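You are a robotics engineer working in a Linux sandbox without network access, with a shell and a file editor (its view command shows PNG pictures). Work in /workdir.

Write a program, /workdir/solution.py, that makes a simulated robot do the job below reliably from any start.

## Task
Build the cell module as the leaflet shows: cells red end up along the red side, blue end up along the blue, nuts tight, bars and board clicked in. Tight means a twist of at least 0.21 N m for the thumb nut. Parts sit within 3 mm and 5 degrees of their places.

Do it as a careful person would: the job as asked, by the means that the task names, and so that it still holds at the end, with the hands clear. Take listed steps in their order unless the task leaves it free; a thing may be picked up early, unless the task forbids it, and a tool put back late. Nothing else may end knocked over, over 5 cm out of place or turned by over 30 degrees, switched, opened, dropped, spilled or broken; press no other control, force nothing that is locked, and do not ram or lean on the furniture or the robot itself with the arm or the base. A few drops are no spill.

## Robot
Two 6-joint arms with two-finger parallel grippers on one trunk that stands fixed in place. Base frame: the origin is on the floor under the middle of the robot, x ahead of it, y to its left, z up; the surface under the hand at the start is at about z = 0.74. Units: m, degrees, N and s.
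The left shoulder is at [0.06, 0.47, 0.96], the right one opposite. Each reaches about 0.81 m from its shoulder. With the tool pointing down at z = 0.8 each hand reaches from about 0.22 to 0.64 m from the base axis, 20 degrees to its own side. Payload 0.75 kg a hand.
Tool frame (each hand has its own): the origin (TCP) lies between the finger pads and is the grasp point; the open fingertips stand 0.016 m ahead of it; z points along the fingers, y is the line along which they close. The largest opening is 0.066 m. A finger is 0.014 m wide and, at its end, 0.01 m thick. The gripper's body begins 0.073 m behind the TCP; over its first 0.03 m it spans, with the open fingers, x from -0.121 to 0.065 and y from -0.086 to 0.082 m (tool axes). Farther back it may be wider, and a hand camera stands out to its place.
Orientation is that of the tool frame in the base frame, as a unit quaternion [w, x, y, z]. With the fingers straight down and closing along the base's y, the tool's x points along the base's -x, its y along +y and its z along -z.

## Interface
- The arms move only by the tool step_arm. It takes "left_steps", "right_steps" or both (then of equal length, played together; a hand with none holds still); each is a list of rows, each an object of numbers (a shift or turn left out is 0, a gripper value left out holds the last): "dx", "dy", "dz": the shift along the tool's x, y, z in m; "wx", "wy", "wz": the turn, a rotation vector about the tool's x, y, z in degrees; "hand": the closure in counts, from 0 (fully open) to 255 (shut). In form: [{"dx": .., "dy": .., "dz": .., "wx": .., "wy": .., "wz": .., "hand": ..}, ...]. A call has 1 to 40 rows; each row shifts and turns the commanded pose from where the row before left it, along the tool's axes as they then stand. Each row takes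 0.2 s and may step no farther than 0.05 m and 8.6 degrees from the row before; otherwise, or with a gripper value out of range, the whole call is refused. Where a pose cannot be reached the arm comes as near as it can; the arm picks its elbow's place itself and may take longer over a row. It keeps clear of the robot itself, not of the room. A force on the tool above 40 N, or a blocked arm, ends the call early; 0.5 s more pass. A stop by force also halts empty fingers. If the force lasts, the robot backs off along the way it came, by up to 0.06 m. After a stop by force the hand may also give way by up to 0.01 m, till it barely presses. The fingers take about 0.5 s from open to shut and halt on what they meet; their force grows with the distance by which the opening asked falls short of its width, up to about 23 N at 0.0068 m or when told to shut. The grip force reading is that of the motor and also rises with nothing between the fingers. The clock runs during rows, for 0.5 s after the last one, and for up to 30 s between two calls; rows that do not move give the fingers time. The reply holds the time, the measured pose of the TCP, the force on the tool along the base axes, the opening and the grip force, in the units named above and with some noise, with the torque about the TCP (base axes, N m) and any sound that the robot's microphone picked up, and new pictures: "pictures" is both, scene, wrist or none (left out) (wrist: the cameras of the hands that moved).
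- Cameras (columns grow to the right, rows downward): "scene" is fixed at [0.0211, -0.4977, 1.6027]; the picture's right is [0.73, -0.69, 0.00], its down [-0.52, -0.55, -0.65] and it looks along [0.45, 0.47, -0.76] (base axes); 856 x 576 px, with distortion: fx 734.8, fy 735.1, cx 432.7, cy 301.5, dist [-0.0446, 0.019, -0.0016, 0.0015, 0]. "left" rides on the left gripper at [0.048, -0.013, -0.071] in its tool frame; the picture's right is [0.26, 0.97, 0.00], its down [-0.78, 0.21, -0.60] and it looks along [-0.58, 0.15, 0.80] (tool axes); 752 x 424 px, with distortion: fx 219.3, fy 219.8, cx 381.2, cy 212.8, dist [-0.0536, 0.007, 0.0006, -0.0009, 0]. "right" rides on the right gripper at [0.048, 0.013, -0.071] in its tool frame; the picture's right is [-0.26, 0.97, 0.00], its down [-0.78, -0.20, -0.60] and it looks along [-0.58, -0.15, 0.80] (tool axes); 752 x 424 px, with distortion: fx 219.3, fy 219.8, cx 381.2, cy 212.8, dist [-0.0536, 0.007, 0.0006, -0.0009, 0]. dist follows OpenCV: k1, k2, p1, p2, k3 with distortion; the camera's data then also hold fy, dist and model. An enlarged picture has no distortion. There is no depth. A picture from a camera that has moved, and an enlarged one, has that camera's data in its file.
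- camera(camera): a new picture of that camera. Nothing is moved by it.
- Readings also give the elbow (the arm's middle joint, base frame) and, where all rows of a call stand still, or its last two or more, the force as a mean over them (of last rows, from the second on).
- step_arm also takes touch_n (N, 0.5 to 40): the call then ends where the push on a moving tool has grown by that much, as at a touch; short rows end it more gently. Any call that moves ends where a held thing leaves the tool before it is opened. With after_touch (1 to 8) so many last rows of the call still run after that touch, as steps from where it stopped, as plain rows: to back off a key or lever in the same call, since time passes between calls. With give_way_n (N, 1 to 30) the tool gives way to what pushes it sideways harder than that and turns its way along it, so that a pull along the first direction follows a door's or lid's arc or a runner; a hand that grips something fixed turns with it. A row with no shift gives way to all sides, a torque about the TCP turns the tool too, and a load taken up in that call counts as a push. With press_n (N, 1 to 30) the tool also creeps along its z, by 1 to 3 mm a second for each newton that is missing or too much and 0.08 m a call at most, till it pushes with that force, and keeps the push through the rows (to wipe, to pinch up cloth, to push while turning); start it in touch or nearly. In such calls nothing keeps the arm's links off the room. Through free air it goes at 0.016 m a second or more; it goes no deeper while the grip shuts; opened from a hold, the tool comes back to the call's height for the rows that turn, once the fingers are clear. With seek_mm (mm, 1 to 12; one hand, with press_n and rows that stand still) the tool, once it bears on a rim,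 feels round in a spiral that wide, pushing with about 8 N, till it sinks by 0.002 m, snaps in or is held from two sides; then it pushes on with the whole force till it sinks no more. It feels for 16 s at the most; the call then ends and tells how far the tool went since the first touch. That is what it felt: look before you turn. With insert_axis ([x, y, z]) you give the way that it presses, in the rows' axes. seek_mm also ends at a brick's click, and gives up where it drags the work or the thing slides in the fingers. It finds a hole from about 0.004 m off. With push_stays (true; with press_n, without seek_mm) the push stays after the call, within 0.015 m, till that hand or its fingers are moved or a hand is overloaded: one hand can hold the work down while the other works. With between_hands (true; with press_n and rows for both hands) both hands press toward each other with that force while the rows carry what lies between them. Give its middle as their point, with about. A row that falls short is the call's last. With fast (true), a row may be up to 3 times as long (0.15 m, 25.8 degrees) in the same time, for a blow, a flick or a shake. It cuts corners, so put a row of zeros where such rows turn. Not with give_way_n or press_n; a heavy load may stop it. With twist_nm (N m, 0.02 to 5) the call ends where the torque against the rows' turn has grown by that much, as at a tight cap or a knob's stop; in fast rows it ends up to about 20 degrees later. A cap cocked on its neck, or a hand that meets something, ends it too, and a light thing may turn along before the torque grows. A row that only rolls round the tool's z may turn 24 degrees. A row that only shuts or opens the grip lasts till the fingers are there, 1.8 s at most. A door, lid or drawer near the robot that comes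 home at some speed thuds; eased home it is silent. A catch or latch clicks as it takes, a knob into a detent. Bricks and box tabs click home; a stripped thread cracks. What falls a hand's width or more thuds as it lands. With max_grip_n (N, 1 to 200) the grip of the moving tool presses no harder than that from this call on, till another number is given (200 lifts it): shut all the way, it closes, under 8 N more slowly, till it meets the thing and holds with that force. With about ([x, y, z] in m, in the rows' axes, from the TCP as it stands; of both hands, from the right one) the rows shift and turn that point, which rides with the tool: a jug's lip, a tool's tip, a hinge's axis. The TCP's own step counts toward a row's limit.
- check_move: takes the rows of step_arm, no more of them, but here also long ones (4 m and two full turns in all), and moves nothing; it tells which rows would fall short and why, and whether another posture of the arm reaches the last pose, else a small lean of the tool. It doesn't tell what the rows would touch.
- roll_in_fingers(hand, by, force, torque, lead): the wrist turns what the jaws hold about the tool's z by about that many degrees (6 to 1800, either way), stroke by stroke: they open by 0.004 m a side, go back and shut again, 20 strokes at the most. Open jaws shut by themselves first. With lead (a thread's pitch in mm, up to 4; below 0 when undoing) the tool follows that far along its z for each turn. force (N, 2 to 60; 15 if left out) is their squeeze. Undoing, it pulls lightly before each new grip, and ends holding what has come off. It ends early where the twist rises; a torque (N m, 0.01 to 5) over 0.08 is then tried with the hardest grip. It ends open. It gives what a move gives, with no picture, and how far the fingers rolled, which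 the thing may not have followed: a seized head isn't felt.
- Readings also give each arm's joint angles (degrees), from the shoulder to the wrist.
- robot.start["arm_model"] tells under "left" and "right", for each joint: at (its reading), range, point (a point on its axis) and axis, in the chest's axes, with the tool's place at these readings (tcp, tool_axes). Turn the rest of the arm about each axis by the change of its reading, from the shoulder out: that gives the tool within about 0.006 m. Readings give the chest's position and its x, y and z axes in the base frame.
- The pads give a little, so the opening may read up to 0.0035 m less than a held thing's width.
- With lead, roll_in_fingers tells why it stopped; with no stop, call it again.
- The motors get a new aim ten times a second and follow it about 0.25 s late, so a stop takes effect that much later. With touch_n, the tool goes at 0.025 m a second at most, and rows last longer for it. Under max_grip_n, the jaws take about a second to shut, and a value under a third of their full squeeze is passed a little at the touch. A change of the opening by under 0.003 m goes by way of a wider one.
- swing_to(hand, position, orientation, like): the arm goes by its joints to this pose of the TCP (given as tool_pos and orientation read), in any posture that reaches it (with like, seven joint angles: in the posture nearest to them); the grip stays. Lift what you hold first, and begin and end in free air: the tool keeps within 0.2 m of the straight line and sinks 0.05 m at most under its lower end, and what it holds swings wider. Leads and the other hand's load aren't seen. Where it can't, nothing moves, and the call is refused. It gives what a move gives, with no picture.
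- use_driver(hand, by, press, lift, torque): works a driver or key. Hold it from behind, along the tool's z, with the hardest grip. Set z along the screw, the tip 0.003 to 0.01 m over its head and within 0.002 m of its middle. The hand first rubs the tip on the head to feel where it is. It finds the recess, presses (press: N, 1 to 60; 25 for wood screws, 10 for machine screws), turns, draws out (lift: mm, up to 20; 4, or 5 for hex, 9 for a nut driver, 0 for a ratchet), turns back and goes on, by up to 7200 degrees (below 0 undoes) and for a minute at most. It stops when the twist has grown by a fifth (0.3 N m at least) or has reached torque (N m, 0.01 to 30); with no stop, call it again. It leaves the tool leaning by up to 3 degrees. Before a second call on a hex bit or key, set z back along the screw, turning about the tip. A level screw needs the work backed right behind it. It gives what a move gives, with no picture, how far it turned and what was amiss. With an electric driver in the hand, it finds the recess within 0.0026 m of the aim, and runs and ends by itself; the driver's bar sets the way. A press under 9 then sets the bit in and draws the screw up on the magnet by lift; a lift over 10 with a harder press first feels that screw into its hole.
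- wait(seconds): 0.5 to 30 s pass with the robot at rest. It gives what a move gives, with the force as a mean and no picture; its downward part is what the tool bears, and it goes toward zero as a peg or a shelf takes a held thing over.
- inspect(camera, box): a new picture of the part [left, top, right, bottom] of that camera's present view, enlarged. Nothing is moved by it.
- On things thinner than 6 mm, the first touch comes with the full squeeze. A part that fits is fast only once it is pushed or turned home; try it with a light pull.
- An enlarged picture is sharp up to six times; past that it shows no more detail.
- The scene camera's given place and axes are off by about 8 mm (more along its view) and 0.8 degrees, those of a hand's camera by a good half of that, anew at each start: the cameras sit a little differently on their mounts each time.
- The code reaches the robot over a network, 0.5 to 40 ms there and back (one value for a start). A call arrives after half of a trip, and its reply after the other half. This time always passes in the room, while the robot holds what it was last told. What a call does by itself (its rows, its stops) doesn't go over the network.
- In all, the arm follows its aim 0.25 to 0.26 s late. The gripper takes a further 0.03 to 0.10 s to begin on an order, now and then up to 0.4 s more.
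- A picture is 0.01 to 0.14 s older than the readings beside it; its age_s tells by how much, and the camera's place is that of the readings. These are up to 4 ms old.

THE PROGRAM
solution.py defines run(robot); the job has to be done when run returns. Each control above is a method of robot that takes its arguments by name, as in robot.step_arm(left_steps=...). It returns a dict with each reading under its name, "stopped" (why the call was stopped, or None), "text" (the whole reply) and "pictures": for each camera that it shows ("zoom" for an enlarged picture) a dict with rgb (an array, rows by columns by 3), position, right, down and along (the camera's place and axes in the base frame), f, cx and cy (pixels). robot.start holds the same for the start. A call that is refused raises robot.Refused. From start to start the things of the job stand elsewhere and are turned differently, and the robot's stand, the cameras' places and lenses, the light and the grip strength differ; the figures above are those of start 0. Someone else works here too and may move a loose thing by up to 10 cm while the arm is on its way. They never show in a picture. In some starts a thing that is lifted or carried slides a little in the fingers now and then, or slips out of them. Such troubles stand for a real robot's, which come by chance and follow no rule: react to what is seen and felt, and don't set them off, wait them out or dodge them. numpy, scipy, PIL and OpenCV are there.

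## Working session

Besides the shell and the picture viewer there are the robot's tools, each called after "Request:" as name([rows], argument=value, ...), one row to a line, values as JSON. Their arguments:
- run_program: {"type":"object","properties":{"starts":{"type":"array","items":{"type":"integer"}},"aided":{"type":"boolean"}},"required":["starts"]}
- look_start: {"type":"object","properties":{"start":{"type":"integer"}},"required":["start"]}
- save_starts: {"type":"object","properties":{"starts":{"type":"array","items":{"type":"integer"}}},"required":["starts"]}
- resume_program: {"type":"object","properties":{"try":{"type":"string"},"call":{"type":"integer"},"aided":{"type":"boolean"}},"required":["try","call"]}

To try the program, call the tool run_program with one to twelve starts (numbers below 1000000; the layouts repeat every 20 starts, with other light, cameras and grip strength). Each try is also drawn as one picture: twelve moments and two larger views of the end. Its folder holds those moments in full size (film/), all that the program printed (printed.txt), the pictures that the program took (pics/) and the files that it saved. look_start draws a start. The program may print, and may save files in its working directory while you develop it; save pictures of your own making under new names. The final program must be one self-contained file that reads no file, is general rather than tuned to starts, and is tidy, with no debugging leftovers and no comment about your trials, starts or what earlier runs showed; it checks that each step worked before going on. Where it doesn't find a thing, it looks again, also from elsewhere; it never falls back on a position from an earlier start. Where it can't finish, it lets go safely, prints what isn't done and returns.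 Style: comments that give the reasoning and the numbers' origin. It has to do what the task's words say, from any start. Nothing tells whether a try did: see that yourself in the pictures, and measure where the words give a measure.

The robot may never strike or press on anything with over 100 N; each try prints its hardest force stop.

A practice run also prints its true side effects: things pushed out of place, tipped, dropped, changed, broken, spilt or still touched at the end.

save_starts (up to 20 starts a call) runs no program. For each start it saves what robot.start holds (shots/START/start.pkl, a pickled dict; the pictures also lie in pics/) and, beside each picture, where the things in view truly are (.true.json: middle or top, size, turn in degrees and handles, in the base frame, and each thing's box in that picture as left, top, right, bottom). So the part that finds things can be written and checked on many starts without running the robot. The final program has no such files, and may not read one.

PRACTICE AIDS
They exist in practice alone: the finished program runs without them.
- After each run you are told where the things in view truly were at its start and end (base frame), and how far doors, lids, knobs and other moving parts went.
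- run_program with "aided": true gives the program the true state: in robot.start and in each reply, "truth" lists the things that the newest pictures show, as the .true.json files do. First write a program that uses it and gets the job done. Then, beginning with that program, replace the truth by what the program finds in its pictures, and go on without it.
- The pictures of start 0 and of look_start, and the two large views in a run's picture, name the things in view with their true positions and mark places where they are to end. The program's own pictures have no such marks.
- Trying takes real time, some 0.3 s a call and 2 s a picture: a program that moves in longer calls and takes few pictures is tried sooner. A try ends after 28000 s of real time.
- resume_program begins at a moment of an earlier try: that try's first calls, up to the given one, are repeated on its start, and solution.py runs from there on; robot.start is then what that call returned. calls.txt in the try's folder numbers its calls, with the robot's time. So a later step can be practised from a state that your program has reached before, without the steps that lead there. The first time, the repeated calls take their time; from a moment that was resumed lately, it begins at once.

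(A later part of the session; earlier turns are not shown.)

```bash
cd /workdir && ls && wc -l src/*.py && cat solution.py && cat dev/build.py && ls runs | tail -30
```

```text
dev
final.py
old
pics
runs
shots
solution.py
src
start0
v
    98 src/p1_geom.py
   181 src/p2_shapes.py
   319 src/p3_view.py
    78 src/p4_kin.py
   423 src/p5_map.py
    73 src/p6_eye.py
   305 src/p7_arm.py
   226 src/p8_plan.py
   703 src/p9_job.py
  2406 total
import sys
sys.path.insert(0,'/workdir/dev')
from harness import whole
def run(robot): whole(robot)
"""concatenate src/p*.py without the dev hooks -> /workdir/final.py (copy to solution.py to use)"""
import glob,re,sys
text=''.join(open(f).read() for f in sorted(glob.glob('/workdir/src/p*.py')))
hooks='note|show|mark|report|report_bare|step_note'
text=re.sub(r'\n    def (%s)\(self.*\):\n        pass\n'%hooks,'',text)
text=re.sub(r'(?m)^ +(self|self\.world|arm)\.(%s)\(.*\)\n'%hooks,'',text)
text=re.sub(r'(?m)^ +self\.misfit = .*\n','',text)
text=re.sub(r'(?m)^ +part\.score = .*\n','',text)
text=re.sub(r'(?m)^.*# dev\n','',text)
compile(text,'final','exec')
open('/workdir/final.py','w').write(text)
print(len(text.split('\n')),'lines; long:',[i+1 for i,l in enumerate(text.split('\n')) if len(l)>120])
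print([l for l in text.split('\n') if re.search(r'\.(%s)\(|def (%s)\('%(hooks,hooks),l)])
021_start15
021_start2
021_start4
021_start7
021_start8
021_start9
022_start21
022_start22
022_start23
022_start24
022_start25
022_start26
022_start28
022_start34
022_start36
022_start37
022_start38
022_start39
023_start43
023_start44
023_start47
023_start50
023_start51
023_start52
023_start53
023_start55
023_start56
023_start57
023_start59
023_start62
```

```bash
cd /workdir && cat src/p1_geom.py src/p2_shapes.py
```

```text
import functools
import itertools
import re

import cv2
import numpy as np
from scipy.spatial.transform import Rotation

cv2.setNumThreads(1)
MM = 1e-3
DEG = np.pi / 180
TABLE = 0.74
EYE = np.eye(3)
UP = EYE[2]
inv = np.linalg.inv
norm = np.linalg.norm


# ---------------------------------------------------------------- poses

def turn(vector):
    return cv2.Rodrigues(np.asarray(vector, float))[0]


def turn_of(matrix):
    return Rotation.from_matrix(matrix).as_rotvec()


def rx(a):
    return turn([a, 0, 0])


def ry(a):
    return turn([0, a, 0])


def rz(a):
    return turn([0, 0, a])


def pose(rotation=EYE, place=(0, 0, 0)):
    m = np.eye(4)
    m[:3, :3], m[:3, 3] = rotation, place
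    return m


def shift(x=0.0, y=0.0, z=0.0):
    return pose(EYE, (x, y, z))


def apply(m, points):
    return np.asarray(points) @ m[:3, :3].T + m[:3, 3]


def nudged(m, d):
    """Pose m shifted by d[:3] and turned by d[3:] about its own origin, in the outer axes."""
    return pose(turn(d[3:]) @ m[:3, :3], m[:3, 3] + d[:3])


def gap(a, b):
    """The nudge that takes pose b to pose a."""
    return np.r_[a[:3, 3] - b[:3, 3], turn_of(a[:3, :3] @ b[:3, :3].T)]


def yaw_of(m):
    return np.arctan2(m[1, 0], m[0, 0])


def first(entry):
    return entry[0]


def wrap(a):
    return (a + np.pi) % (2 * np.pi) - np.pi


def unit(v):
    return v / np.maximum(norm(v, axis=-1, keepdims=True), 1e-12)


def spread(*sigmas):
    return np.diag(np.square(sigmas))


def root(covariance):
    values, vectors = np.linalg.eigh(covariance)
    return vectors * np.sqrt(np.maximum(values, 0))


def carry(lever):
    """Takes a nudge of a rigid body about one point to the same nudge about a point lever away."""
    m = np.eye(6)
    m[:3, 3:] = np.cross(EYE, lever).T
    return m


def both(rotation):
    return np.kron(np.eye(2), rotation)


# ---------------------------------------------------------------- shapes of the parts

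WOOD, RED, BLUE, GOLD, GREEN, PAD, BLACK, SLATE, GREY, METAL, WHITE, COPPER, DOT, HIDDEN = range(14)


class Shape:
    """A part as boxes (colour, x0, x1, y0, y1, z0, z1), upright cylinders (colour, x, y, r, z0, z1)
    and bores (x, y, r, z0, z1) through them, all given in mm, with its origin under its middle."""

    def __init__(self, boxes=(), cylinders=(), bores=()):
        boxes = np.array(boxes, float).reshape(-1, 7)
        cylinders = np.array(cylinders, float).reshape(-1, 6)
        self.colours = np.r_[boxes[:, 0], cylinders[:, 0]].astype(int)
        self.low = np.minimum(boxes[:, 1::2], boxes[:, 2::2]) * MM
        self.high = np.maximum(boxes[:, 1::2], boxes[:, 2::2]) * MM
        self.cylinders = cylinders[:, 1:] * MM
        self.bores = np.array(bores, float).reshape(-1, 5) * MM
        self.points, self.tangents, self.tints = self._edges()
        self.skin = self.edges_from((1, 0.3, 0))[0]
        self.middle = (self.points.min(0) + self.points.max(0)) / 2
        self.radius = norm(self.points - self.middle, axis=1).max() + MM

    def _edges(self):
        points, tangents, tints = [], [], []
        for low, high, colour in zip(self.low, self.high, self.colours):
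            for axis in range(3):
                n = int(np.clip((high[axis] - low[axis]) / (3 * MM), 2, 24))
                for ends in itertools.product((low, high), repeat=2):
                    p = np.empty((n, 3))
                    p[:, axis] = low[axis] + (high[axis] - low[axis]) * (np.arange(n) + 0.5) / n
                    for k in (0, 1):
                        p[:, (axis + 1 + k) % 3] = ends[k][(axis + 1 + k) % 3]
                    points.append(p)
                    tangents.append(np.tile(EYE[axis], (n, 1)))
                    tints += [colour] * n
        colours = [*self.colours[len(self.low):], *[METAL] * len(self.bores)]
        for (x, y, r, z0, z1), colour in zip(np.r_[self.cylinders, self.bores], colours):
            a = np.linspace(0, 2 * np.pi, 28 if r > 8 * MM else 12, endpoint=False) + 0.1
            for z in (z0, z1) if z1 - z0 > 0.5 * MM else (z1,):
                points.append(np.c_[x + r * np.cos(a), y + r * np.sin(a), z + 0 * a])
                tangents.append(np.c_[-np.sin(a), np.cos(a), 0 * a])
                tints += [colour] * len(a)
        return np.concatenate(points), np.concatenate(tangents), np.array(tints)

    def edges_from(self, eye):
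        """Points and tangents on the fixed edges and on the cylinders' outlines as seen from eye."""
        points, tangents = [self.points], [self.tangents]
        for x, y, r, z0, z1 in self.cylinders:
            away = np.hypot(eye[0] - x, eye[1] - y)
            n = int((z1 - z0) / (2.5 * MM))
            if n and away > 1.05 * r:
                z = z0 + (z1 - z0) * (np.arange(n) + 0.5) / n
                for side in (-1, 1):
                    a = np.arctan2(eye[1] - y, eye[0] - x) + side * np.arccos(r / away)
                    points.append(np.c_[x + r * np.cos(a) + 0 * z, y + r * np.sin(a) + 0 * z, z])
                    tangents.append(np.tile(UP, (n, 1)))
        return np.concatenate(points), np.concatenate(tangents)

    @staticmethod
    def _span_in_cylinders(rows, eye, rays):
        ox, oy = eye[0] - rows[:, 0], eye[1] - rows[:, 1]
        a = rays[:, :1] ** 2 + rays[:, 1:2] ** 2
        b = rays[:, :1] * ox + rays[:, 1:2] * oy
        root = np.sqrt(np.maximum(b * b - a * (ox * ox + oy * oy - rows[:, 2] ** 2), 0))
        t0, t1 = (rows[:, 3] - eye[2]) / rays[:, 2:], (rows[:, 4] - eye[2]) / rays[:, 2:]
        return (np.maximum((-b - root) / a, np.minimum(t0, t1)),
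                np.minimum((-b + root) / a, np.maximum(t0, t1)))

    def cast(self, eye, rays):
        """Distance (inf for a miss) and colour of the first surface along each unit ray."""
        rays = np.where(np.abs(rays) < 1e-7, 1e-7, rays)
        enter, leave = self._span_in_cylinders(self.cylinders, eye, rays)
        if len(self.low):
            t0, t1 = (self.low - eye) / rays[:, None], (self.high - eye) / rays[:, None]
            enter = np.c_[np.minimum(t0, t1).max(2), enter]
            leave = np.c_[np.maximum(t0, t1).min(2), leave]
        for start, end in zip(*(t.T for t in self._span_in_cylinders(self.bores, eye, rays))):
            k = np.flatnonzero(end > start)
            inside = (enter[k] > start[k, None] - 1e-6) & (enter[k] < end[k, None])
            enter[k] = np.where(inside, end[k, None], enter[k])
        enter[(enter > leave - 1e-7) | (enter < 0)] = np.inf
        nearest = enter.argmin(1)
        return enter[np.arange(len(rays)), nearest], self.colours[nearest]

    def distance(self, points):
        """How far each point lies outside the part (bores count as solid)."""
        p = points[:, None]
        c = self.cylinders
        to_boxes = norm(np.maximum(np.maximum(self.low - p, p - self.high), 0), axis=2)
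        to_cylinders = np.hypot(np.maximum(norm(p[..., :2] - c[:, :2], axis=2) - c[:, 2], 0),
                                np.maximum(np.maximum(c[:, 3] - p[..., 2], p[..., 2] - c[:, 4]), 0))
        return np.c_[to_boxes, to_cylinders].min(1)


SIDES = (-1, 1)
POLES = ((-1, RED), (1, BLUE))
SOCKETS_X, SOCKETS_Y, STUDS_X, FRAMES_Y, DOT_PITCH = (-39, -13, 13, 39), 24, 70, 27.5, 13.33


def bar_shape(colour):
    """Upright faces of copper mirror what is near: the bar's sole the table, and its post the knob."""
    return Shape([(WOOD, -50, 50, -7, 7, 0, 3), (colour, -50, 50, -7, 7, 3, 10.3)],
                 [(colour, 0, 0, 6.4, 10.3, 24.8), (HIDDEN, 0, 0, 2.9, 24.8, 30.5), (COPPER, 0, 0, 2.9, 30.5, 30.6)])


# Sizes as measured on enlarged pictures of the parts. The holders have their red side at -y.
SHAPES = {
    "holder": Shape(
        [(METAL, -85, 85, -45, 45, 0, 5.7)]
        + [(BLACK, -52, 52, s * 10.4, s * 38, 5.7, 18.8) for s in SIDES]
        + [(BLACK, s * 50.5, s * 56, -10.4, 10.4, 5.7, 18.8) for s in SIDES]
        + [(c, -52, 52, s * 38, s * 44.5, 5.7, 18.8) for s, c in POLES],
        [(METAL, s * STUDS_X, 0, 3.9, 5.7, 96) for s in SIDES],
        [(x, s * SOCKETS_Y, 11, 5.7, 18.8) for s in SIDES for x in SOCKETS_X]),
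    "top": Shape(
        [(WHITE, -57.6, 57.6, -38.8, 38.8, 8, 12.9), (HIDDEN, -52, 52, -37.3, 37.3, 0, 8),
         (WHITE, -82, 82, -14, 14, 8, 12.9), (WHITE, -25, 25, -6.8, 6.8, 12.9, 31.6),
         (HIDDEN, -20.8, 20.8, -2.2, 2.2, 31.6, 31.7)]
        + [(c, -53.4, 53.4, s * y, s * (y + 3), 12.9, 17.7) for s, c in POLES for y in (17, 35)]
        + [(c, t * 50.4, t * 53.4, s * 20, s * 35, 12.9, 17.7) for s, c in POLES for t in SIDES],
        [], [(s * STUDS_X, 0, 4.5, 8, 12.9) for s in SIDES]),
    "rack": Shape([(SLATE, -100, 100, -55, 55, 0, 21.7)], [],
                  [(x, s * 27.5, 11.7, 5, 21.7) for x in (-75, -25, 25, 75) for s in SIDES]),
    # An A3 card; it is known by the plan of the module that is printed at its lower right.
    "leaflet": Shape(
        [(HIDDEN, -210, 210, 0, 299, -3, 0), (WHITE, 12, 186, 4, 84, 0, 0.05), (GREY, 34, 164, 10, 77, 0, 0.1),
         (RED, 60, 138.5, 11, 30, 0, 0.2), (BLUE, 60, 138.5, 57, 76, 0, 0.2)],
        [(GOLD, x, 43.5, 12, 0, 0.2) for x in (46.8, 151.8)]),
    # The strip's bevels and upright faces mirror what is near: the pads, and lower down the table.
    "strip": Shape(
        [(WOOD, -50, 50, -10, 10, 0, 18), (HIDDEN, -50, 50, -10, 10, 18, 43), (METAL, -49, 49, -9, 9, 43, 44)]
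        + [(PAD, -48, 48, s * 10, s * 12.4, 18, 39.8) for s in SIDES],
        [(DOT, i * DOT_PITCH, 0, 3.4, 44, 44.1) for i in range(-3, 4)]),
    "red bar": bar_shape(RED),
    "blue bar": bar_shape(BLUE),
    "board": Shape([(GREEN, -20, 20, -2, 2, 0, 35.3), (HIDDEN, -8, 8, -3.7, 3.7, 9, 28.3)]),
    "stand": Shape([(SLATE, -34, 34, -20, 20, 0, 4.9)]
                   + [(SLATE, -26, 26, s * 2.5, s * 8, 4.9, 15) for s in SIDES]
                   + [(SLATE, s * 20.5, s * 26, -2.5, 2.5, 4.9, 15) for s in SIDES]),
    "nut": Shape([], [(GOLD, 0, 0, 15.2, 5.4, 18.4), (HIDDEN, 0, 0, 12, 0, 5.4),
                      (HIDDEN, 0, 0, 4.5, 18.4, 18.5)]),
    "cell": Shape([], [(BLUE, 0, 0, 10.35, 0.3, 13.2), (GREY, 0, 0, 10.35, 13.2, 56.5), (RED, 0, 0, 10.35, 56.5, 69.7),
                       (METAL, 0, 0, 4.6, 69.7, 69.8), (METAL, 0, 0, 7, 0.2, 0.3)]),
}
# From nearby, a cell's bare chamfers show as well.
CLOSE_UPS = {"cell": Shape([], [
    (BLUE, 0, 0, 10.45, 1, 13.2), (GREY, 0, 0, 10.45, 13.2, 56.5), (RED, 0, 0, 10.45, 56.5, 69),
    (GREY, 0, 0, 10.4, 0.8, 69.2), (GREY, 0, 0, 9.85, 0.3, 69.7),
    (BLUE, 0, 0, 9.2, 0, 0.3), (GREY, 0, 0, 7, -0.1, 0), (RED, 0, 0, 9.2, 69.7, 70), (GREY, 0, 0, 4.6, 70, 70.1)])}
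# Rows of like features also fit one place along.
PITCHES = {"strip": DOT_PITCH * MM}
LONG = ("holder", "top", "strip", "red bar", "blue bar")
COUNTS = {kind: {"cell": 8, "nut": 2}.get(kind, 1) for kind in SHAPES}
ROUND = ("cell", "nut")
CELL_LENGTH = 70 * MM
RACK_FLOOR = 5 * MM
BACKDROP = Shape([(GREY, -900, 900, -900, 900, 0, 1)])
COLLAR = Shape([(SLATE, -30, 30, -15, 15, 0, 15)])


def lying(rotation, height):
    return pose(rotation, (0, 0, height * MM))


# The ways a part can rest on the table, the one in which it is laid out first, each with the colour
# that gives it away and a point (mm, in the part's frame) where that colour shows from above.
RESTS = {
    "leaflet": [(lying(rx(60 * DEG), 2), BLUE, (99, 66, 0))],
    "holder": [(shift(), RED, (0, -41, 19))],
    "top": [(shift(), RED, (0, -36, 18))],
    "rack": [(shift(), SLATE, (0, 0, 22))],
    "strip": [(shift(), PAD, (0, 11, 36)), (lying(rx(90 * DEG), 11), PAD, (0, 12, 28))],
    "red bar": [(shift(), RED, (25, 0, 10)), (lying(rx(90 * DEG), 7), RED, (25, 7, 7))],
    "blue bar": [(shift(), BLUE, (25, 0, 10)), (lying(rx(90 * DEG), 7), BLUE, (25, 7, 7))],
    "board": [(lying(EYE, 6), GREEN, (14, 0, 33)), (lying(rx(90 * DEG), 3.5), GREEN, (14, 2, 18))],
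    "nut": [(shift(), GOLD, (0, 0, 18)), (lying(rx(180 * DEG), 18.5), GOLD, (0, 0, 5))],
    "cell": [(shift(), RED, (0, 0, 68)), (lying(rx(180 * DEG), 70), BLUE, (0, 0, 2)),
             (lying(rx(90 * DEG), 10.5), RED, (0, 8, 63))],
}
```

```bash
cd /workdir && cat src/p3_view.py src/p4_kin.py
```

```text
# ---------------------------------------------------------------- pictures

# Each colour as a mean and a spread of (log red/green, log blue/green, log brightness), all taken
# against the bare table in the same picture, which cancels exposure and colour cast.
LOOKS = np.array([
    [0.00, 0.00, -0.12, 0.03, 0.035, 0.24],   # WOOD
    [0.82, 0.05, -0.58, 0.25, 0.10, 0.38],    # RED
    [-0.35, 0.56, -0.60, 0.16, 0.13, 0.38],   # BLUE
    [0.11, -0.58, -0.28, 0.10, 0.16, 0.40],   # GOLD
    [-0.61, -0.33, -1.10, 0.16, 0.16, 0.35],  # GREEN
    [-0.25, 0.25, -0.48, 0.06, 0.07, 0.28],   # PAD
    [-0.04, 0.14, -1.35, 0.09, 0.11, 0.38],   # BLACK
    [-0.05, 0.15, -0.80, 0.06, 0.07, 0.32],   # SLATE
    [-0.05, 0.14, -0.72, 0.06, 0.07, 0.36],   # GREY
    [-0.06, 0.13, 0.02, 0.06, 0.07, 0.35],    # METAL
    [-0.05, 0.10, 0.08, 0.05, 0.05, 0.20],    # WHITE
    [0.32, -0.18, -0.50, 0.18, 0.16, 0.40],   # COPPER
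    [-0.04, 0.13, -0.85, 0.08, 0.10, 0.30],   # DOT
    [0.00, 0.00, 0.00, 1.00, 1.00, 1.00],     # HIDDEN: shaded recesses, never matched
], np.float32)
_CONTRAST = norm((LOOKS[:, None, :3] - LOOKS[:, :3]) / np.hypot(LOOKS[:, None, 3:], LOOKS[:, 3:]), axis=2)
DISTINCT = _CONTRAST > 1.3
DISTINCT[HIDDEN] = DISTINCT[:, HIDDEN] = False


def features(rgb):
    logs = np.log(np.maximum(rgb, 0) + 0.06)
    return np.stack([logs[..., 0] - logs[..., 1], logs[..., 2] - logs[..., 1],
                     np.log(np.maximum(rgb.mean(-1), 0) + 0.06) - 0.058], -1)


def unlikeness(feats, colours):
    look = LOOKS[colours]
    return np.square((feats - look[..., :3]) / look[..., 3:]).sum(-1)


def likeness(feats, colours):
    """1 for a pixel that looks just like the colour, 0.5 at about three spreads from it."""
    return 1 / (1 + np.square(unlikeness(feats, colours) / 9))


class View:
    """One picture as a pinhole camera that stands where the map has the hand's camera."""

    def __init__(self, picture, camera):
        self.camera, self.pose = camera, camera.pose
        self.f, self.centre = picture["f"], np.array([picture["cx"], picture["cy"]])
        self.rgb = np.asarray(picture["rgb"])
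        self.size = np.array(self.rgb.shape[1::-1])
        self.free = np.ones(self.rgb.shape[:2], np.uint8)
        if picture.get("dist") is not None:
            k = np.array([[self.f, 0, self.centre[0]], [0, self.f, self.centre[1]], [0, 0, 1]])
            lens = k.copy()
            lens[1, 1] = picture["fy"]
            maps = cv2.initUndistortRectifyMap(lens, np.asarray(picture["dist"], float), None, k,
                                               tuple(self.size), cv2.CV_32FC1)
            self.rgb = cv2.remap(self.rgb, *maps, cv2.INTER_CUBIC)
        self.wood = np.ones(3, np.float32)
        self.maps, self.backdrop = {}, []

    @property
    def eye(self):
        return self.pose[:3, 3]

    def depth(self, points):
        return (points - self.eye) @ self.pose[:3, 2]

    def scale(self, point):
        """Pixels to the metre at this point."""
        return self.f / max(self.depth(point), 0.03)

    def project(self, points):
        local = (np.asarray(points) - self.eye) @ self.pose[:3, :3]
        return self.centre + self.f * local[..., :2] / np.maximum(local[..., 2:], 5 * MM)

    def rays(self, pixels):
        flat = (np.asarray(pixels) - self.centre) / self.f
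        return unit(np.concatenate([flat, np.ones(flat.shape[:-1] + (1,))], -1) @ self.pose[:3, :3].T)

    def onto(self, pixels, height):
        rays = self.rays(pixels)
        return self.eye + rays * (height - self.eye[2]) / np.minimum(rays[..., 2:], -1e-3)

    def shows(self, pixels):
        at = np.clip(np.rint(pixels), 0, self.size - 1).astype(int)
        inside = ((pixels > 2) & (pixels < self.size - 3)).all(-1)
        return inside & (self.free[at[..., 1], at[..., 0]] > 0)

    def sees(self, points):
        return self.shows(self.project(points)) & (self.depth(points) > 0.02)

    def colours(self, pixels):
        """Colours at a 2-D array of pixels, relative to the table's."""
        at = np.ascontiguousarray(pixels, np.float32)
        return cv2.remap(self.rgb, at, None, cv2.INTER_LINEAR, borderMode=cv2.BORDER_REPLICATE) / self.wood

    def rate(self, points, colours, blur):
        """How much the picture, blurred by so many pixels, has these colours at these points.
        What it doesn't show counts as undecided."""
        if not self.maps:
            small = cv2.resize(self.rgb, None, fx=0.5, fy=0.5, interpolation=cv2.INTER_AREA)
            feats = features(small / self.wood)
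            off = np.stack([unlikeness(feats, c) for c in range(HIDDEN)], -1)
            maps = np.exp((off.min(-1, keepdims=True) - off) / 8) / (1 + np.square(off / 12))
            maps[cv2.resize(self.free, small.shape[1::-1], interpolation=cv2.INTER_NEAREST) == 0] = 0.3
            maps[[0, -1]] = maps[:, [0, -1]] = 0.3
            self.maps[0] = maps
        level = int(np.clip(np.rint(np.log2(max(blur, 1))), 0, 3))
        if level not in self.maps:
            widened = cv2.dilate(self.maps[0], cv2.getStructuringElement(cv2.MORPH_ELLIPSE, (2 * level + 1,) * 2))
            self.maps[level] = cv2.GaussianBlur(widened, (0, 0), 2 ** level / 2.5)
        maps = self.maps[level]
        at = np.clip(self.project(points) / 2 + 0.25, 0, np.array(maps.shape[1::-1]) - 1).astype(np.int32)
        return maps[at[..., 1], at[..., 0], colours]

    def mask(self, points, where=True):
        """Rule out the pixels behind the convex hull of these points, or some of them."""
        pixels, hull = np.clip(self.project(points), -2e4, 2e4), np.zeros_like(self.free)
        cv2.fillConvexPoly(hull, cv2.convexHull(np.rint(pixels).astype(np.int32)), 1)
        self.free[(hull > 0) & where] = 0

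    def balance(self, fallback):
        """Take the table's colour from the warm, bright pixels that look at the work area."""
        grid = np.stack(np.meshgrid(*(np.arange(4, n - 4, 6) for n in self.size)), -1).reshape(-1, 2)
        spot = self.onto(grid, TABLE)
        keep = self.shows(grid) & (np.abs(spot[:, :2] - [0.46, 0]) < [0.24, 0.58]).all(1)
        rgb = self.rgb[grid[keep, 1], grid[keep, 0]].astype(np.float32) + 1
        red, blue = rgb[:, 0] / rgb[:, 1], rgb[:, 2] / rgb[:, 1]
        rgb = rgb[(red > 0.98) & (red < 1.3) & (blue > 0.65) & (blue < 0.96) & (rgb[:, 1] > 70)]
        enough = len(rgb) > 150
        self.wood = np.median(rgb[rgb[:, 1] >= np.percentile(rgb[:, 1], 40)], 0) if enough else fallback
        return self.wood


class Solid:
    """A shape at a pose."""

    def __init__(self, shape, where):
        self.shape, self.pose = shape, where

    @property
    def middle(self):
        return apply(self.pose, self.shape.middle)

    def distance(self, points):
        return self.shape.distance(apply(inv(self.pose), points))


def first_hits(solids, eye, rays):
    """Distance and colour of what each ray meets first; the table is taken to lie behind all."""
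    depth, colour = np.full(len(rays), np.inf), np.full(len(rays), WOOD)
    for solid in solids:
        to = solid.middle - eye
        k = np.flatnonzero(np.square(rays @ to) > to @ to - solid.shape.radius ** 2)
        if len(k):
            d, c = solid.shape.cast(apply(inv(solid.pose), eye), rays[k] @ solid.pose[:3, :3])
            nearer = d < depth[k]
            depth[k[nearer]], colour[k[nearer]] = d[nearer], c[nearer]
    return depth, colour


class Outline:
    """The visible edges of one solid that have a clearly different colour on either side."""

    def __init__(self, view, solid, others):
        self.view, self.solid = view, solid
        points, tangents = solid.shape.edges_from(apply(inv(solid.pose), view.eye))
        world = apply(solid.pose, points)
        # Faces seen at a grazing angle mirror the table, so edges that run away from the eye are left out.
        facing = np.abs((unit(world - view.eye) @ solid.pose[:3, :3] * tangents).sum(1)) < 0.93
        k = np.flatnonzero(view.sees(world) & facing)
        depth = first_hits([solid] + others, view.eye, unit(world[k] - view.eye))[0]
        k = k[depth > norm(world[k] - view.eye, axis=1) - 0.6 * MM]
        pixels = view.project(world[k])
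        along = unit(view.project(world[k] + 0.1 * MM * tangents[k] @ solid.pose[:3, :3].T) - pixels)
        normals = np.c_[along[:, 1], -along[:, 0]]
        probes = pixels[:, None] + np.array([-2.6, -0.5, 0.5, 2.6])[:, None] * normals[:, None]
        seen = first_hits([solid] + others, view.eye, view.rays(probes.reshape(-1, 2)))[1].reshape(-1, 4)
        good = (seen[:, 0] == seen[:, 1]) & (seen[:, 2] == seen[:, 3]) & DISTINCT[seen[:, 1], seen[:, 2]]
        self.points, self.normals, self.colours = points[k[good]], normals[good], seen[good, 1:3]
        self.found, self.weights = pixels[good], np.zeros(good.sum())
        self.crosswise = np.abs(tangents[k[good], 0]) < 0.5

    def match(self, reach):
        """Seek each edge along its normal, up to reach pixels from where it should lie."""
        view = self.view
        pixels = view.project(apply(self.solid.pose, self.points))
        steps = np.arange(-reach - 3, reach + 4)
        line = pixels[:, None] + steps[:, None] * self.normals[:, None]
        along = self.normals[:, None, ::-1] * [0.7, -0.7]
        rgb = (view.colours(line + along) + view.colours(line - along)) / 2
        before, after = features((rgb[:, :-6] + rgb[:, 1:-5]) / 2), features((rgb[:, 5:-1] + rgb[:, 6:]) / 2)
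        a, b = self.colours[:, :1], self.colours[:, 1:]
        # What should be table may as well be floor, shadow or an arm, so it need not look like wood.
        fits = (np.maximum(likeness(before, a), 0.4 * (a == WOOD))
                * np.maximum(likeness(after, b), 0.4 * (b == WOOD)))
        scale = np.hypot(LOOKS[a, 3:], LOOKS[b, 3:])
        wanted = (LOOKS[b, :3] - LOOKS[a, :3]) / scale
        change = ((after - before) / scale * wanted).sum(-1) / np.square(wanted).sum(-1)
        steep = norm(rgb[:, 4:-2] - rgb[:, 2:-4], axis=2)
        score = fits * np.clip(change / 0.7, 0, 1) * np.minimum(steep / 0.12, 1) * view.shows(line[:, 3:-3])
        best = (score * (1 + 0.3 * np.sqrt(steep)) / (1 + 0.5 * np.square(steps[3:-3] / reach))).argmax(1)
        rows = np.arange(len(pixels))
        near = rgb[rows[:, None], best[:, None] + np.arange(7)]
        slope = np.square(np.maximum((np.diff(near, axis=1) * (near[:, 5:6] - near[:, 1:2])).sum(-1), 0))
        offset = steps[best] + slope @ (np.arange(6) + 0.5) / (slope.sum(1) + 1e-12)
        self.found = pixels + offset[:, None] * self.normals
        self.weights = np.where(score[rows, best] > 0.2, score[rows, best], 0)

    def misses(self):
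        """Pixel error of each edge, with its derivatives by a nudge of the solid."""
        view = self.view
        world = apply(self.solid.pose, self.points)
        pixels = view.project(world)
        slant = ((pixels - view.centre) * self.normals).sum(1)
        grad = np.c_[view.f * self.normals, -slant] @ view.pose[:3, :3].T / view.depth(world)[:, None]
        return (((self.found - pixels) * self.normals).sum(1),
                np.c_[grad, np.cross(world - self.solid.pose[:3, 3], grad)])

    def agreement(self, which=slice(None)):
        """The share of the edges that were found within 1.5 pixels or about half a millimetre."""
        if not len(self.points):
            return 0.0
        near = max(1.5, 0.55 * MM * self.view.scale(apply(self.solid.pose, self.points.mean(0))))
        return np.mean(((self.weights > 0) & (np.abs(self.misses()[0]) < near))[which])


FEWEST_EDGES = 12


def fit(view, solid, doubt, others, outline_type=Outline, guess=None):
    """Move the solid within its doubt till its edges lie on the picture's.

    Returns the outline, and the picture's evidence on the nudge from the solid's first pose as an
    information matrix and vector."""
    home, basis = solid.pose, root(doubt)
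    if guess is not None:
        x = np.linalg.lstsq(basis, gap(guess, home), rcond=None)[0]
    else:
        x = align(view, solid, basis, others) if outline_type is Outline else np.zeros(6)
    solid.pose = nudged(home, basis @ x)
    for reach in (8, 4, 3, 2) if outline_type is Outline else (40, 25, 14, 8, 4, 3, 2):
        if reach in (40, 8, 3):
            outline = outline_type(view, solid, others)
        if len(outline.points) < FEWEST_EDGES:
            return outline, np.zeros((6, 6)), np.zeros(6)
        outline.match(reach)
        for width in (0.6 * reach, 0.35 * reach, 0.25 * reach):
            miss, jacobian = outline.misses()
            w = outline.weights / (1 + np.square(miss / max(width, 0.6)))
            # Neighbouring edge points err alike, so a solid counts as 40 points at most.
            w *= 40 / max(outline.weights.sum(), 40) / max(0.15 * reach, 0.45) ** 2
            information = jacobian.T @ (jacobian * w[:, None])
            evidence = jacobian.T @ (w * miss) + information @ basis @ x
            x = np.linalg.solve(np.eye(6) + basis.T @ information @ basis, basis.T @ evidence)
            solid.pose = nudged(home, basis @ x)
    return outline, information, evidence


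class Swatches:
    """Some visible points well inside each colour of a solid and of the table round it."""

    def __init__(self, solid, others, eye, count, ground=True):
        rng = np.random.default_rng(0)
        edges = solid.shape.points[solid.shape.tints != HIDDEN]
        near = apply(solid.pose, edges[rng.integers(len(edges), size=400)])
        rays = unit(near + rng.normal(0, 5 * MM, near.shape) - eye)
        depth, colour = first_hits([solid], eye, rays)
        keep = (first_hits(others, eye, rays)[0] >= depth) & (colour != HIDDEN) & (ground | (colour != WOOD))
        depth = np.where(colour == WOOD, norm(near - eye, axis=1), depth)
        points, colour = (eye + rays * depth[:, None])[keep], colour[keep]
        # The vivid colours come in stripes only 3 mm wide; the others leave more room.
        margin = np.where((colour >= RED) & (colour <= PAD), 0.7 * MM, 1.6 * MM)
        steep = np.zeros(len(points), bool)
        for step in (1, 1, 1), (1, -1, -1), (-1, 1, -1), (-1, -1, 1):
            depth, beside = first_hits([solid], eye, unit(points + np.outer(margin, step) - eye))
            colour[beside != colour] = HIDDEN
            steep |= (beside != WOOD) & (np.abs(depth - norm(points - eye, axis=1)) > 4 * margin)
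        groups = [np.flatnonzero(colour == c)[:count] for c in range(HIDDEN) if (colour == c).sum() > 2]
        k = np.concatenate(groups + [np.zeros(0, int)])
        self.points, self.colours, self.grazed = points[k], colour[k], steep[k]
        member = self.colours[:, None] == np.unique(self.colours)
        self.means = member / np.maximum(member.sum(0), 1)

    def score(self, rates):
        """Every colour has to be there, so their shares count by their geometric mean."""
        return np.exp(np.log(rates @ self.means + 0.02).sum(-1) / max(self.means.shape[1], 2))

    def merit(self, view):
        """The score over the points that a picture shows; grazed ones may mirror the table, and can be left out."""
        rates, shown, merits = view.rate(self.points, self.colours, 1), view.sees(self.points), []
        for counted in (shown, shown & ~self.grazed):
            weights = self.means * counted[:, None]
            weights = weights[:, np.count_nonzero(weights, axis=0) > 2]
            merits += [np.exp(np.log(rates @ weights / weights.sum(0) + 0.02).mean())] if weights.size else []
        return max(merits, default=0.5)


def align(view, solid, basis, others):
    """Rough search by colour, for errors too large for the edges: it draws nudges from the doubt,
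    keeps the best, and draws again round them. Returns the best in units of the basis."""
    rng = np.random.default_rng(0)
    mean, width = np.zeros(6), np.eye(6) * 1.2
    reach = (norm(basis[:3]) + solid.shape.radius * norm(basis[3:])) * view.scale(solid.middle)
    if reach < 3:
        return mean
    swatches = Swatches(solid, others, view.eye, 30)
    arms = (swatches.points - solid.pose[:3, 3]).T
    for blur, draws in ((4, int(np.clip(reach ** 2, 1500, 30000))), (2, 500), (1, 400), (1, 300))[int(reach < 10):]:
        x = mean + rng.normal(size=(draws, 6)) @ width.T
        d = x @ basis.T
        moved = (Rotation.from_rotvec(d[:, 3:]).as_matrix() @ arms).transpose(0, 2, 1)
        score = swatches.score(view.rate(moved + solid.pose[:3, 3] + d[:, None, :3], swatches.colours, blur))
        best = x[np.argsort(0.006 * np.square(x).sum(1) - score)[:16]]
        mean = best[:4].mean(0) if blur < 4 else best[0]
        width = root(np.cov(best.T) * 0.7 + np.eye(6) * (blur / reach) ** 2)
    return mean


# ---------------------------------------------------------------- the arms' geometry

# Read off robot.start["arm_model"]: each joint's axis, and its place in the frame of the one before.
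AXES = (2, 1, 1, 2, 1, 2)
LINKS = ((0, 0, 0), (0, 0, 0), (0.05955, 0, 0.3), (0, 0, 0.2), (0, 0, 0.1), (0, 0, 0.1047))
HAND = 0.095
UPPER_ARM, FOREARM, WRIST_TO_TCP = np.hypot(0.05955, 0.3), 0.3, 0.1047 + HAND
ELBOW_CRANK = np.arctan2(0.05955, 0.3)
DOWN = np.diag([-1.0, 1.0, -1.0])
WIDEST = 0.066
# The fingertips' middle lies this far towards the camera from the tool's axis, as the pictures show.
FINGER_X = 3.4 * MM
HAND_BODY = list(itertools.product((-0.121, 0.065), (-0.086, 0.082), (-0.073, -0.2)))


def frames(q):
    """The frames of the six joints and of the tool, from the shoulder."""
    m, out = np.eye(4), []
    for angle, axis, link in zip(q, AXES, LINKS):
        m = m @ pose(turn(angle * EYE[axis]), link)
        out.append(m)
    return out + [m @ shift(z=HAND)]


def angles(tool):
    """The joint angles, elbow up, for tool poses given from the shoulder; nan beyond reach."""
    x, y, z = np.moveaxis(tool[..., :3, 3] - WRIST_TO_TCP * tool[..., :3, 2], -1, 0)
    cosine = (x * x + y * y + z * z - UPPER_ARM ** 2 - FOREARM ** 2) / (2 * UPPER_ARM * FOREARM)
    bend, swing = np.arccos(np.where(np.abs(cosine) <= 1, cosine, np.nan)), np.arctan2(y, x)
    lift = np.arctan2(np.hypot(x, y), z) - np.arctan2(FOREARM * np.sin(bend), UPPER_ARM + FOREARM * cosine)
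    sin, cos = np.sin(lift + bend), np.cos(lift + bend)
    forearm = np.stack([cos * np.cos(swing), cos * np.sin(swing), -sin, -np.sin(swing), np.cos(swing), 0 * sin,
                        sin * np.cos(swing), sin * np.sin(swing), cos], -1)
    w = forearm.reshape(forearm.shape[:-1] + (3, 3)) @ tool[..., :3, :3]
    return np.stack([swing, lift - ELBOW_CRANK, bend + ELBOW_CRANK, np.arctan2(w[..., 1, 2], w[..., 0, 2]),
                     np.arccos(np.clip(w[..., 2, 2], -1, 1)), np.arctan2(w[..., 2, 1], -w[..., 2, 0])], -1)


def jacobian(links, point):
    """The nudge at a point of the hand for a turn of each joint."""
    axes = np.array([m[:3, axis] for m, axis in zip(links, AXES)])
    return np.c_[np.cross(axes, point - np.array([m[:3, 3] for m in links[:6]])), axes].T


def finger_hulls(opening, margin):
    """Corners of convex pieces that cover the fingers: each a wedge with a knuckle on the camera's side."""
    hulls = []
    for side in SIDES:
        hulls.append([(FINGER_X + s * (5 * MM + margin + 0.23 * back), side * (opening / 2 + y), 0.016 - back)
                      for back in (-1.5 * margin, 0.075) for s in SIDES
                      for y in (-0.75 * margin, MM + margin + 0.45 * max(back, 0))])
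        hulls.append([(FINGER_X + x + margin, side * (opening / 2 + y), z) for y in (-0.5 * margin, 0.036)
                      for x, z in ((0.019, -0.028), (0.027, -0.04), (0.028, -0.06), (0, -0.07), (-0.03, -0.06))])
    return hulls


class FingerOutline(Outline):
    """The edges near the open fingertips that the hand's own camera sees against the table."""

    def __init__(self, view, solid, others):
        self.view, self.solid = view, solid
        back, across = np.linspace(2, 24, 12), np.linspace(-3.5, 3.5, 8)
        half = WIDEST / 2 / MM
        lines = []
        for side in SIDES:
            lines += [(np.c_[-5 - 0.21 * back, side * half + 0 * back, 15 - back], (-1, -side, 0)),
                      (np.c_[5 + 0.21 * back, side * (half + 1 + 0.39 * back), 15 - back], (1, side, 0.5)),
                      (np.c_[across, side * half + 0 * across, 15 + 0 * across], (0, -side, 0.3))]
        lines = [(line * MM + (FINGER_X, 0, 0), np.array(outward) * MM) for line, outward in lines]
        normals = []
        for line, outward in lines:
            begin, end, out = view.project(apply(solid.pose, [line[0], line[-1], line[0] + outward]))
            normal = unit(end - begin)[::-1] * [1, -1]
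            normals += [normal * np.sign(normal @ (out - begin))] * len(line)
        self.points, self.normals = np.concatenate([line for line, _ in lines]), np.array(normals)
        self.colours = np.tile([BLACK, WOOD], (len(normals), 1))
```

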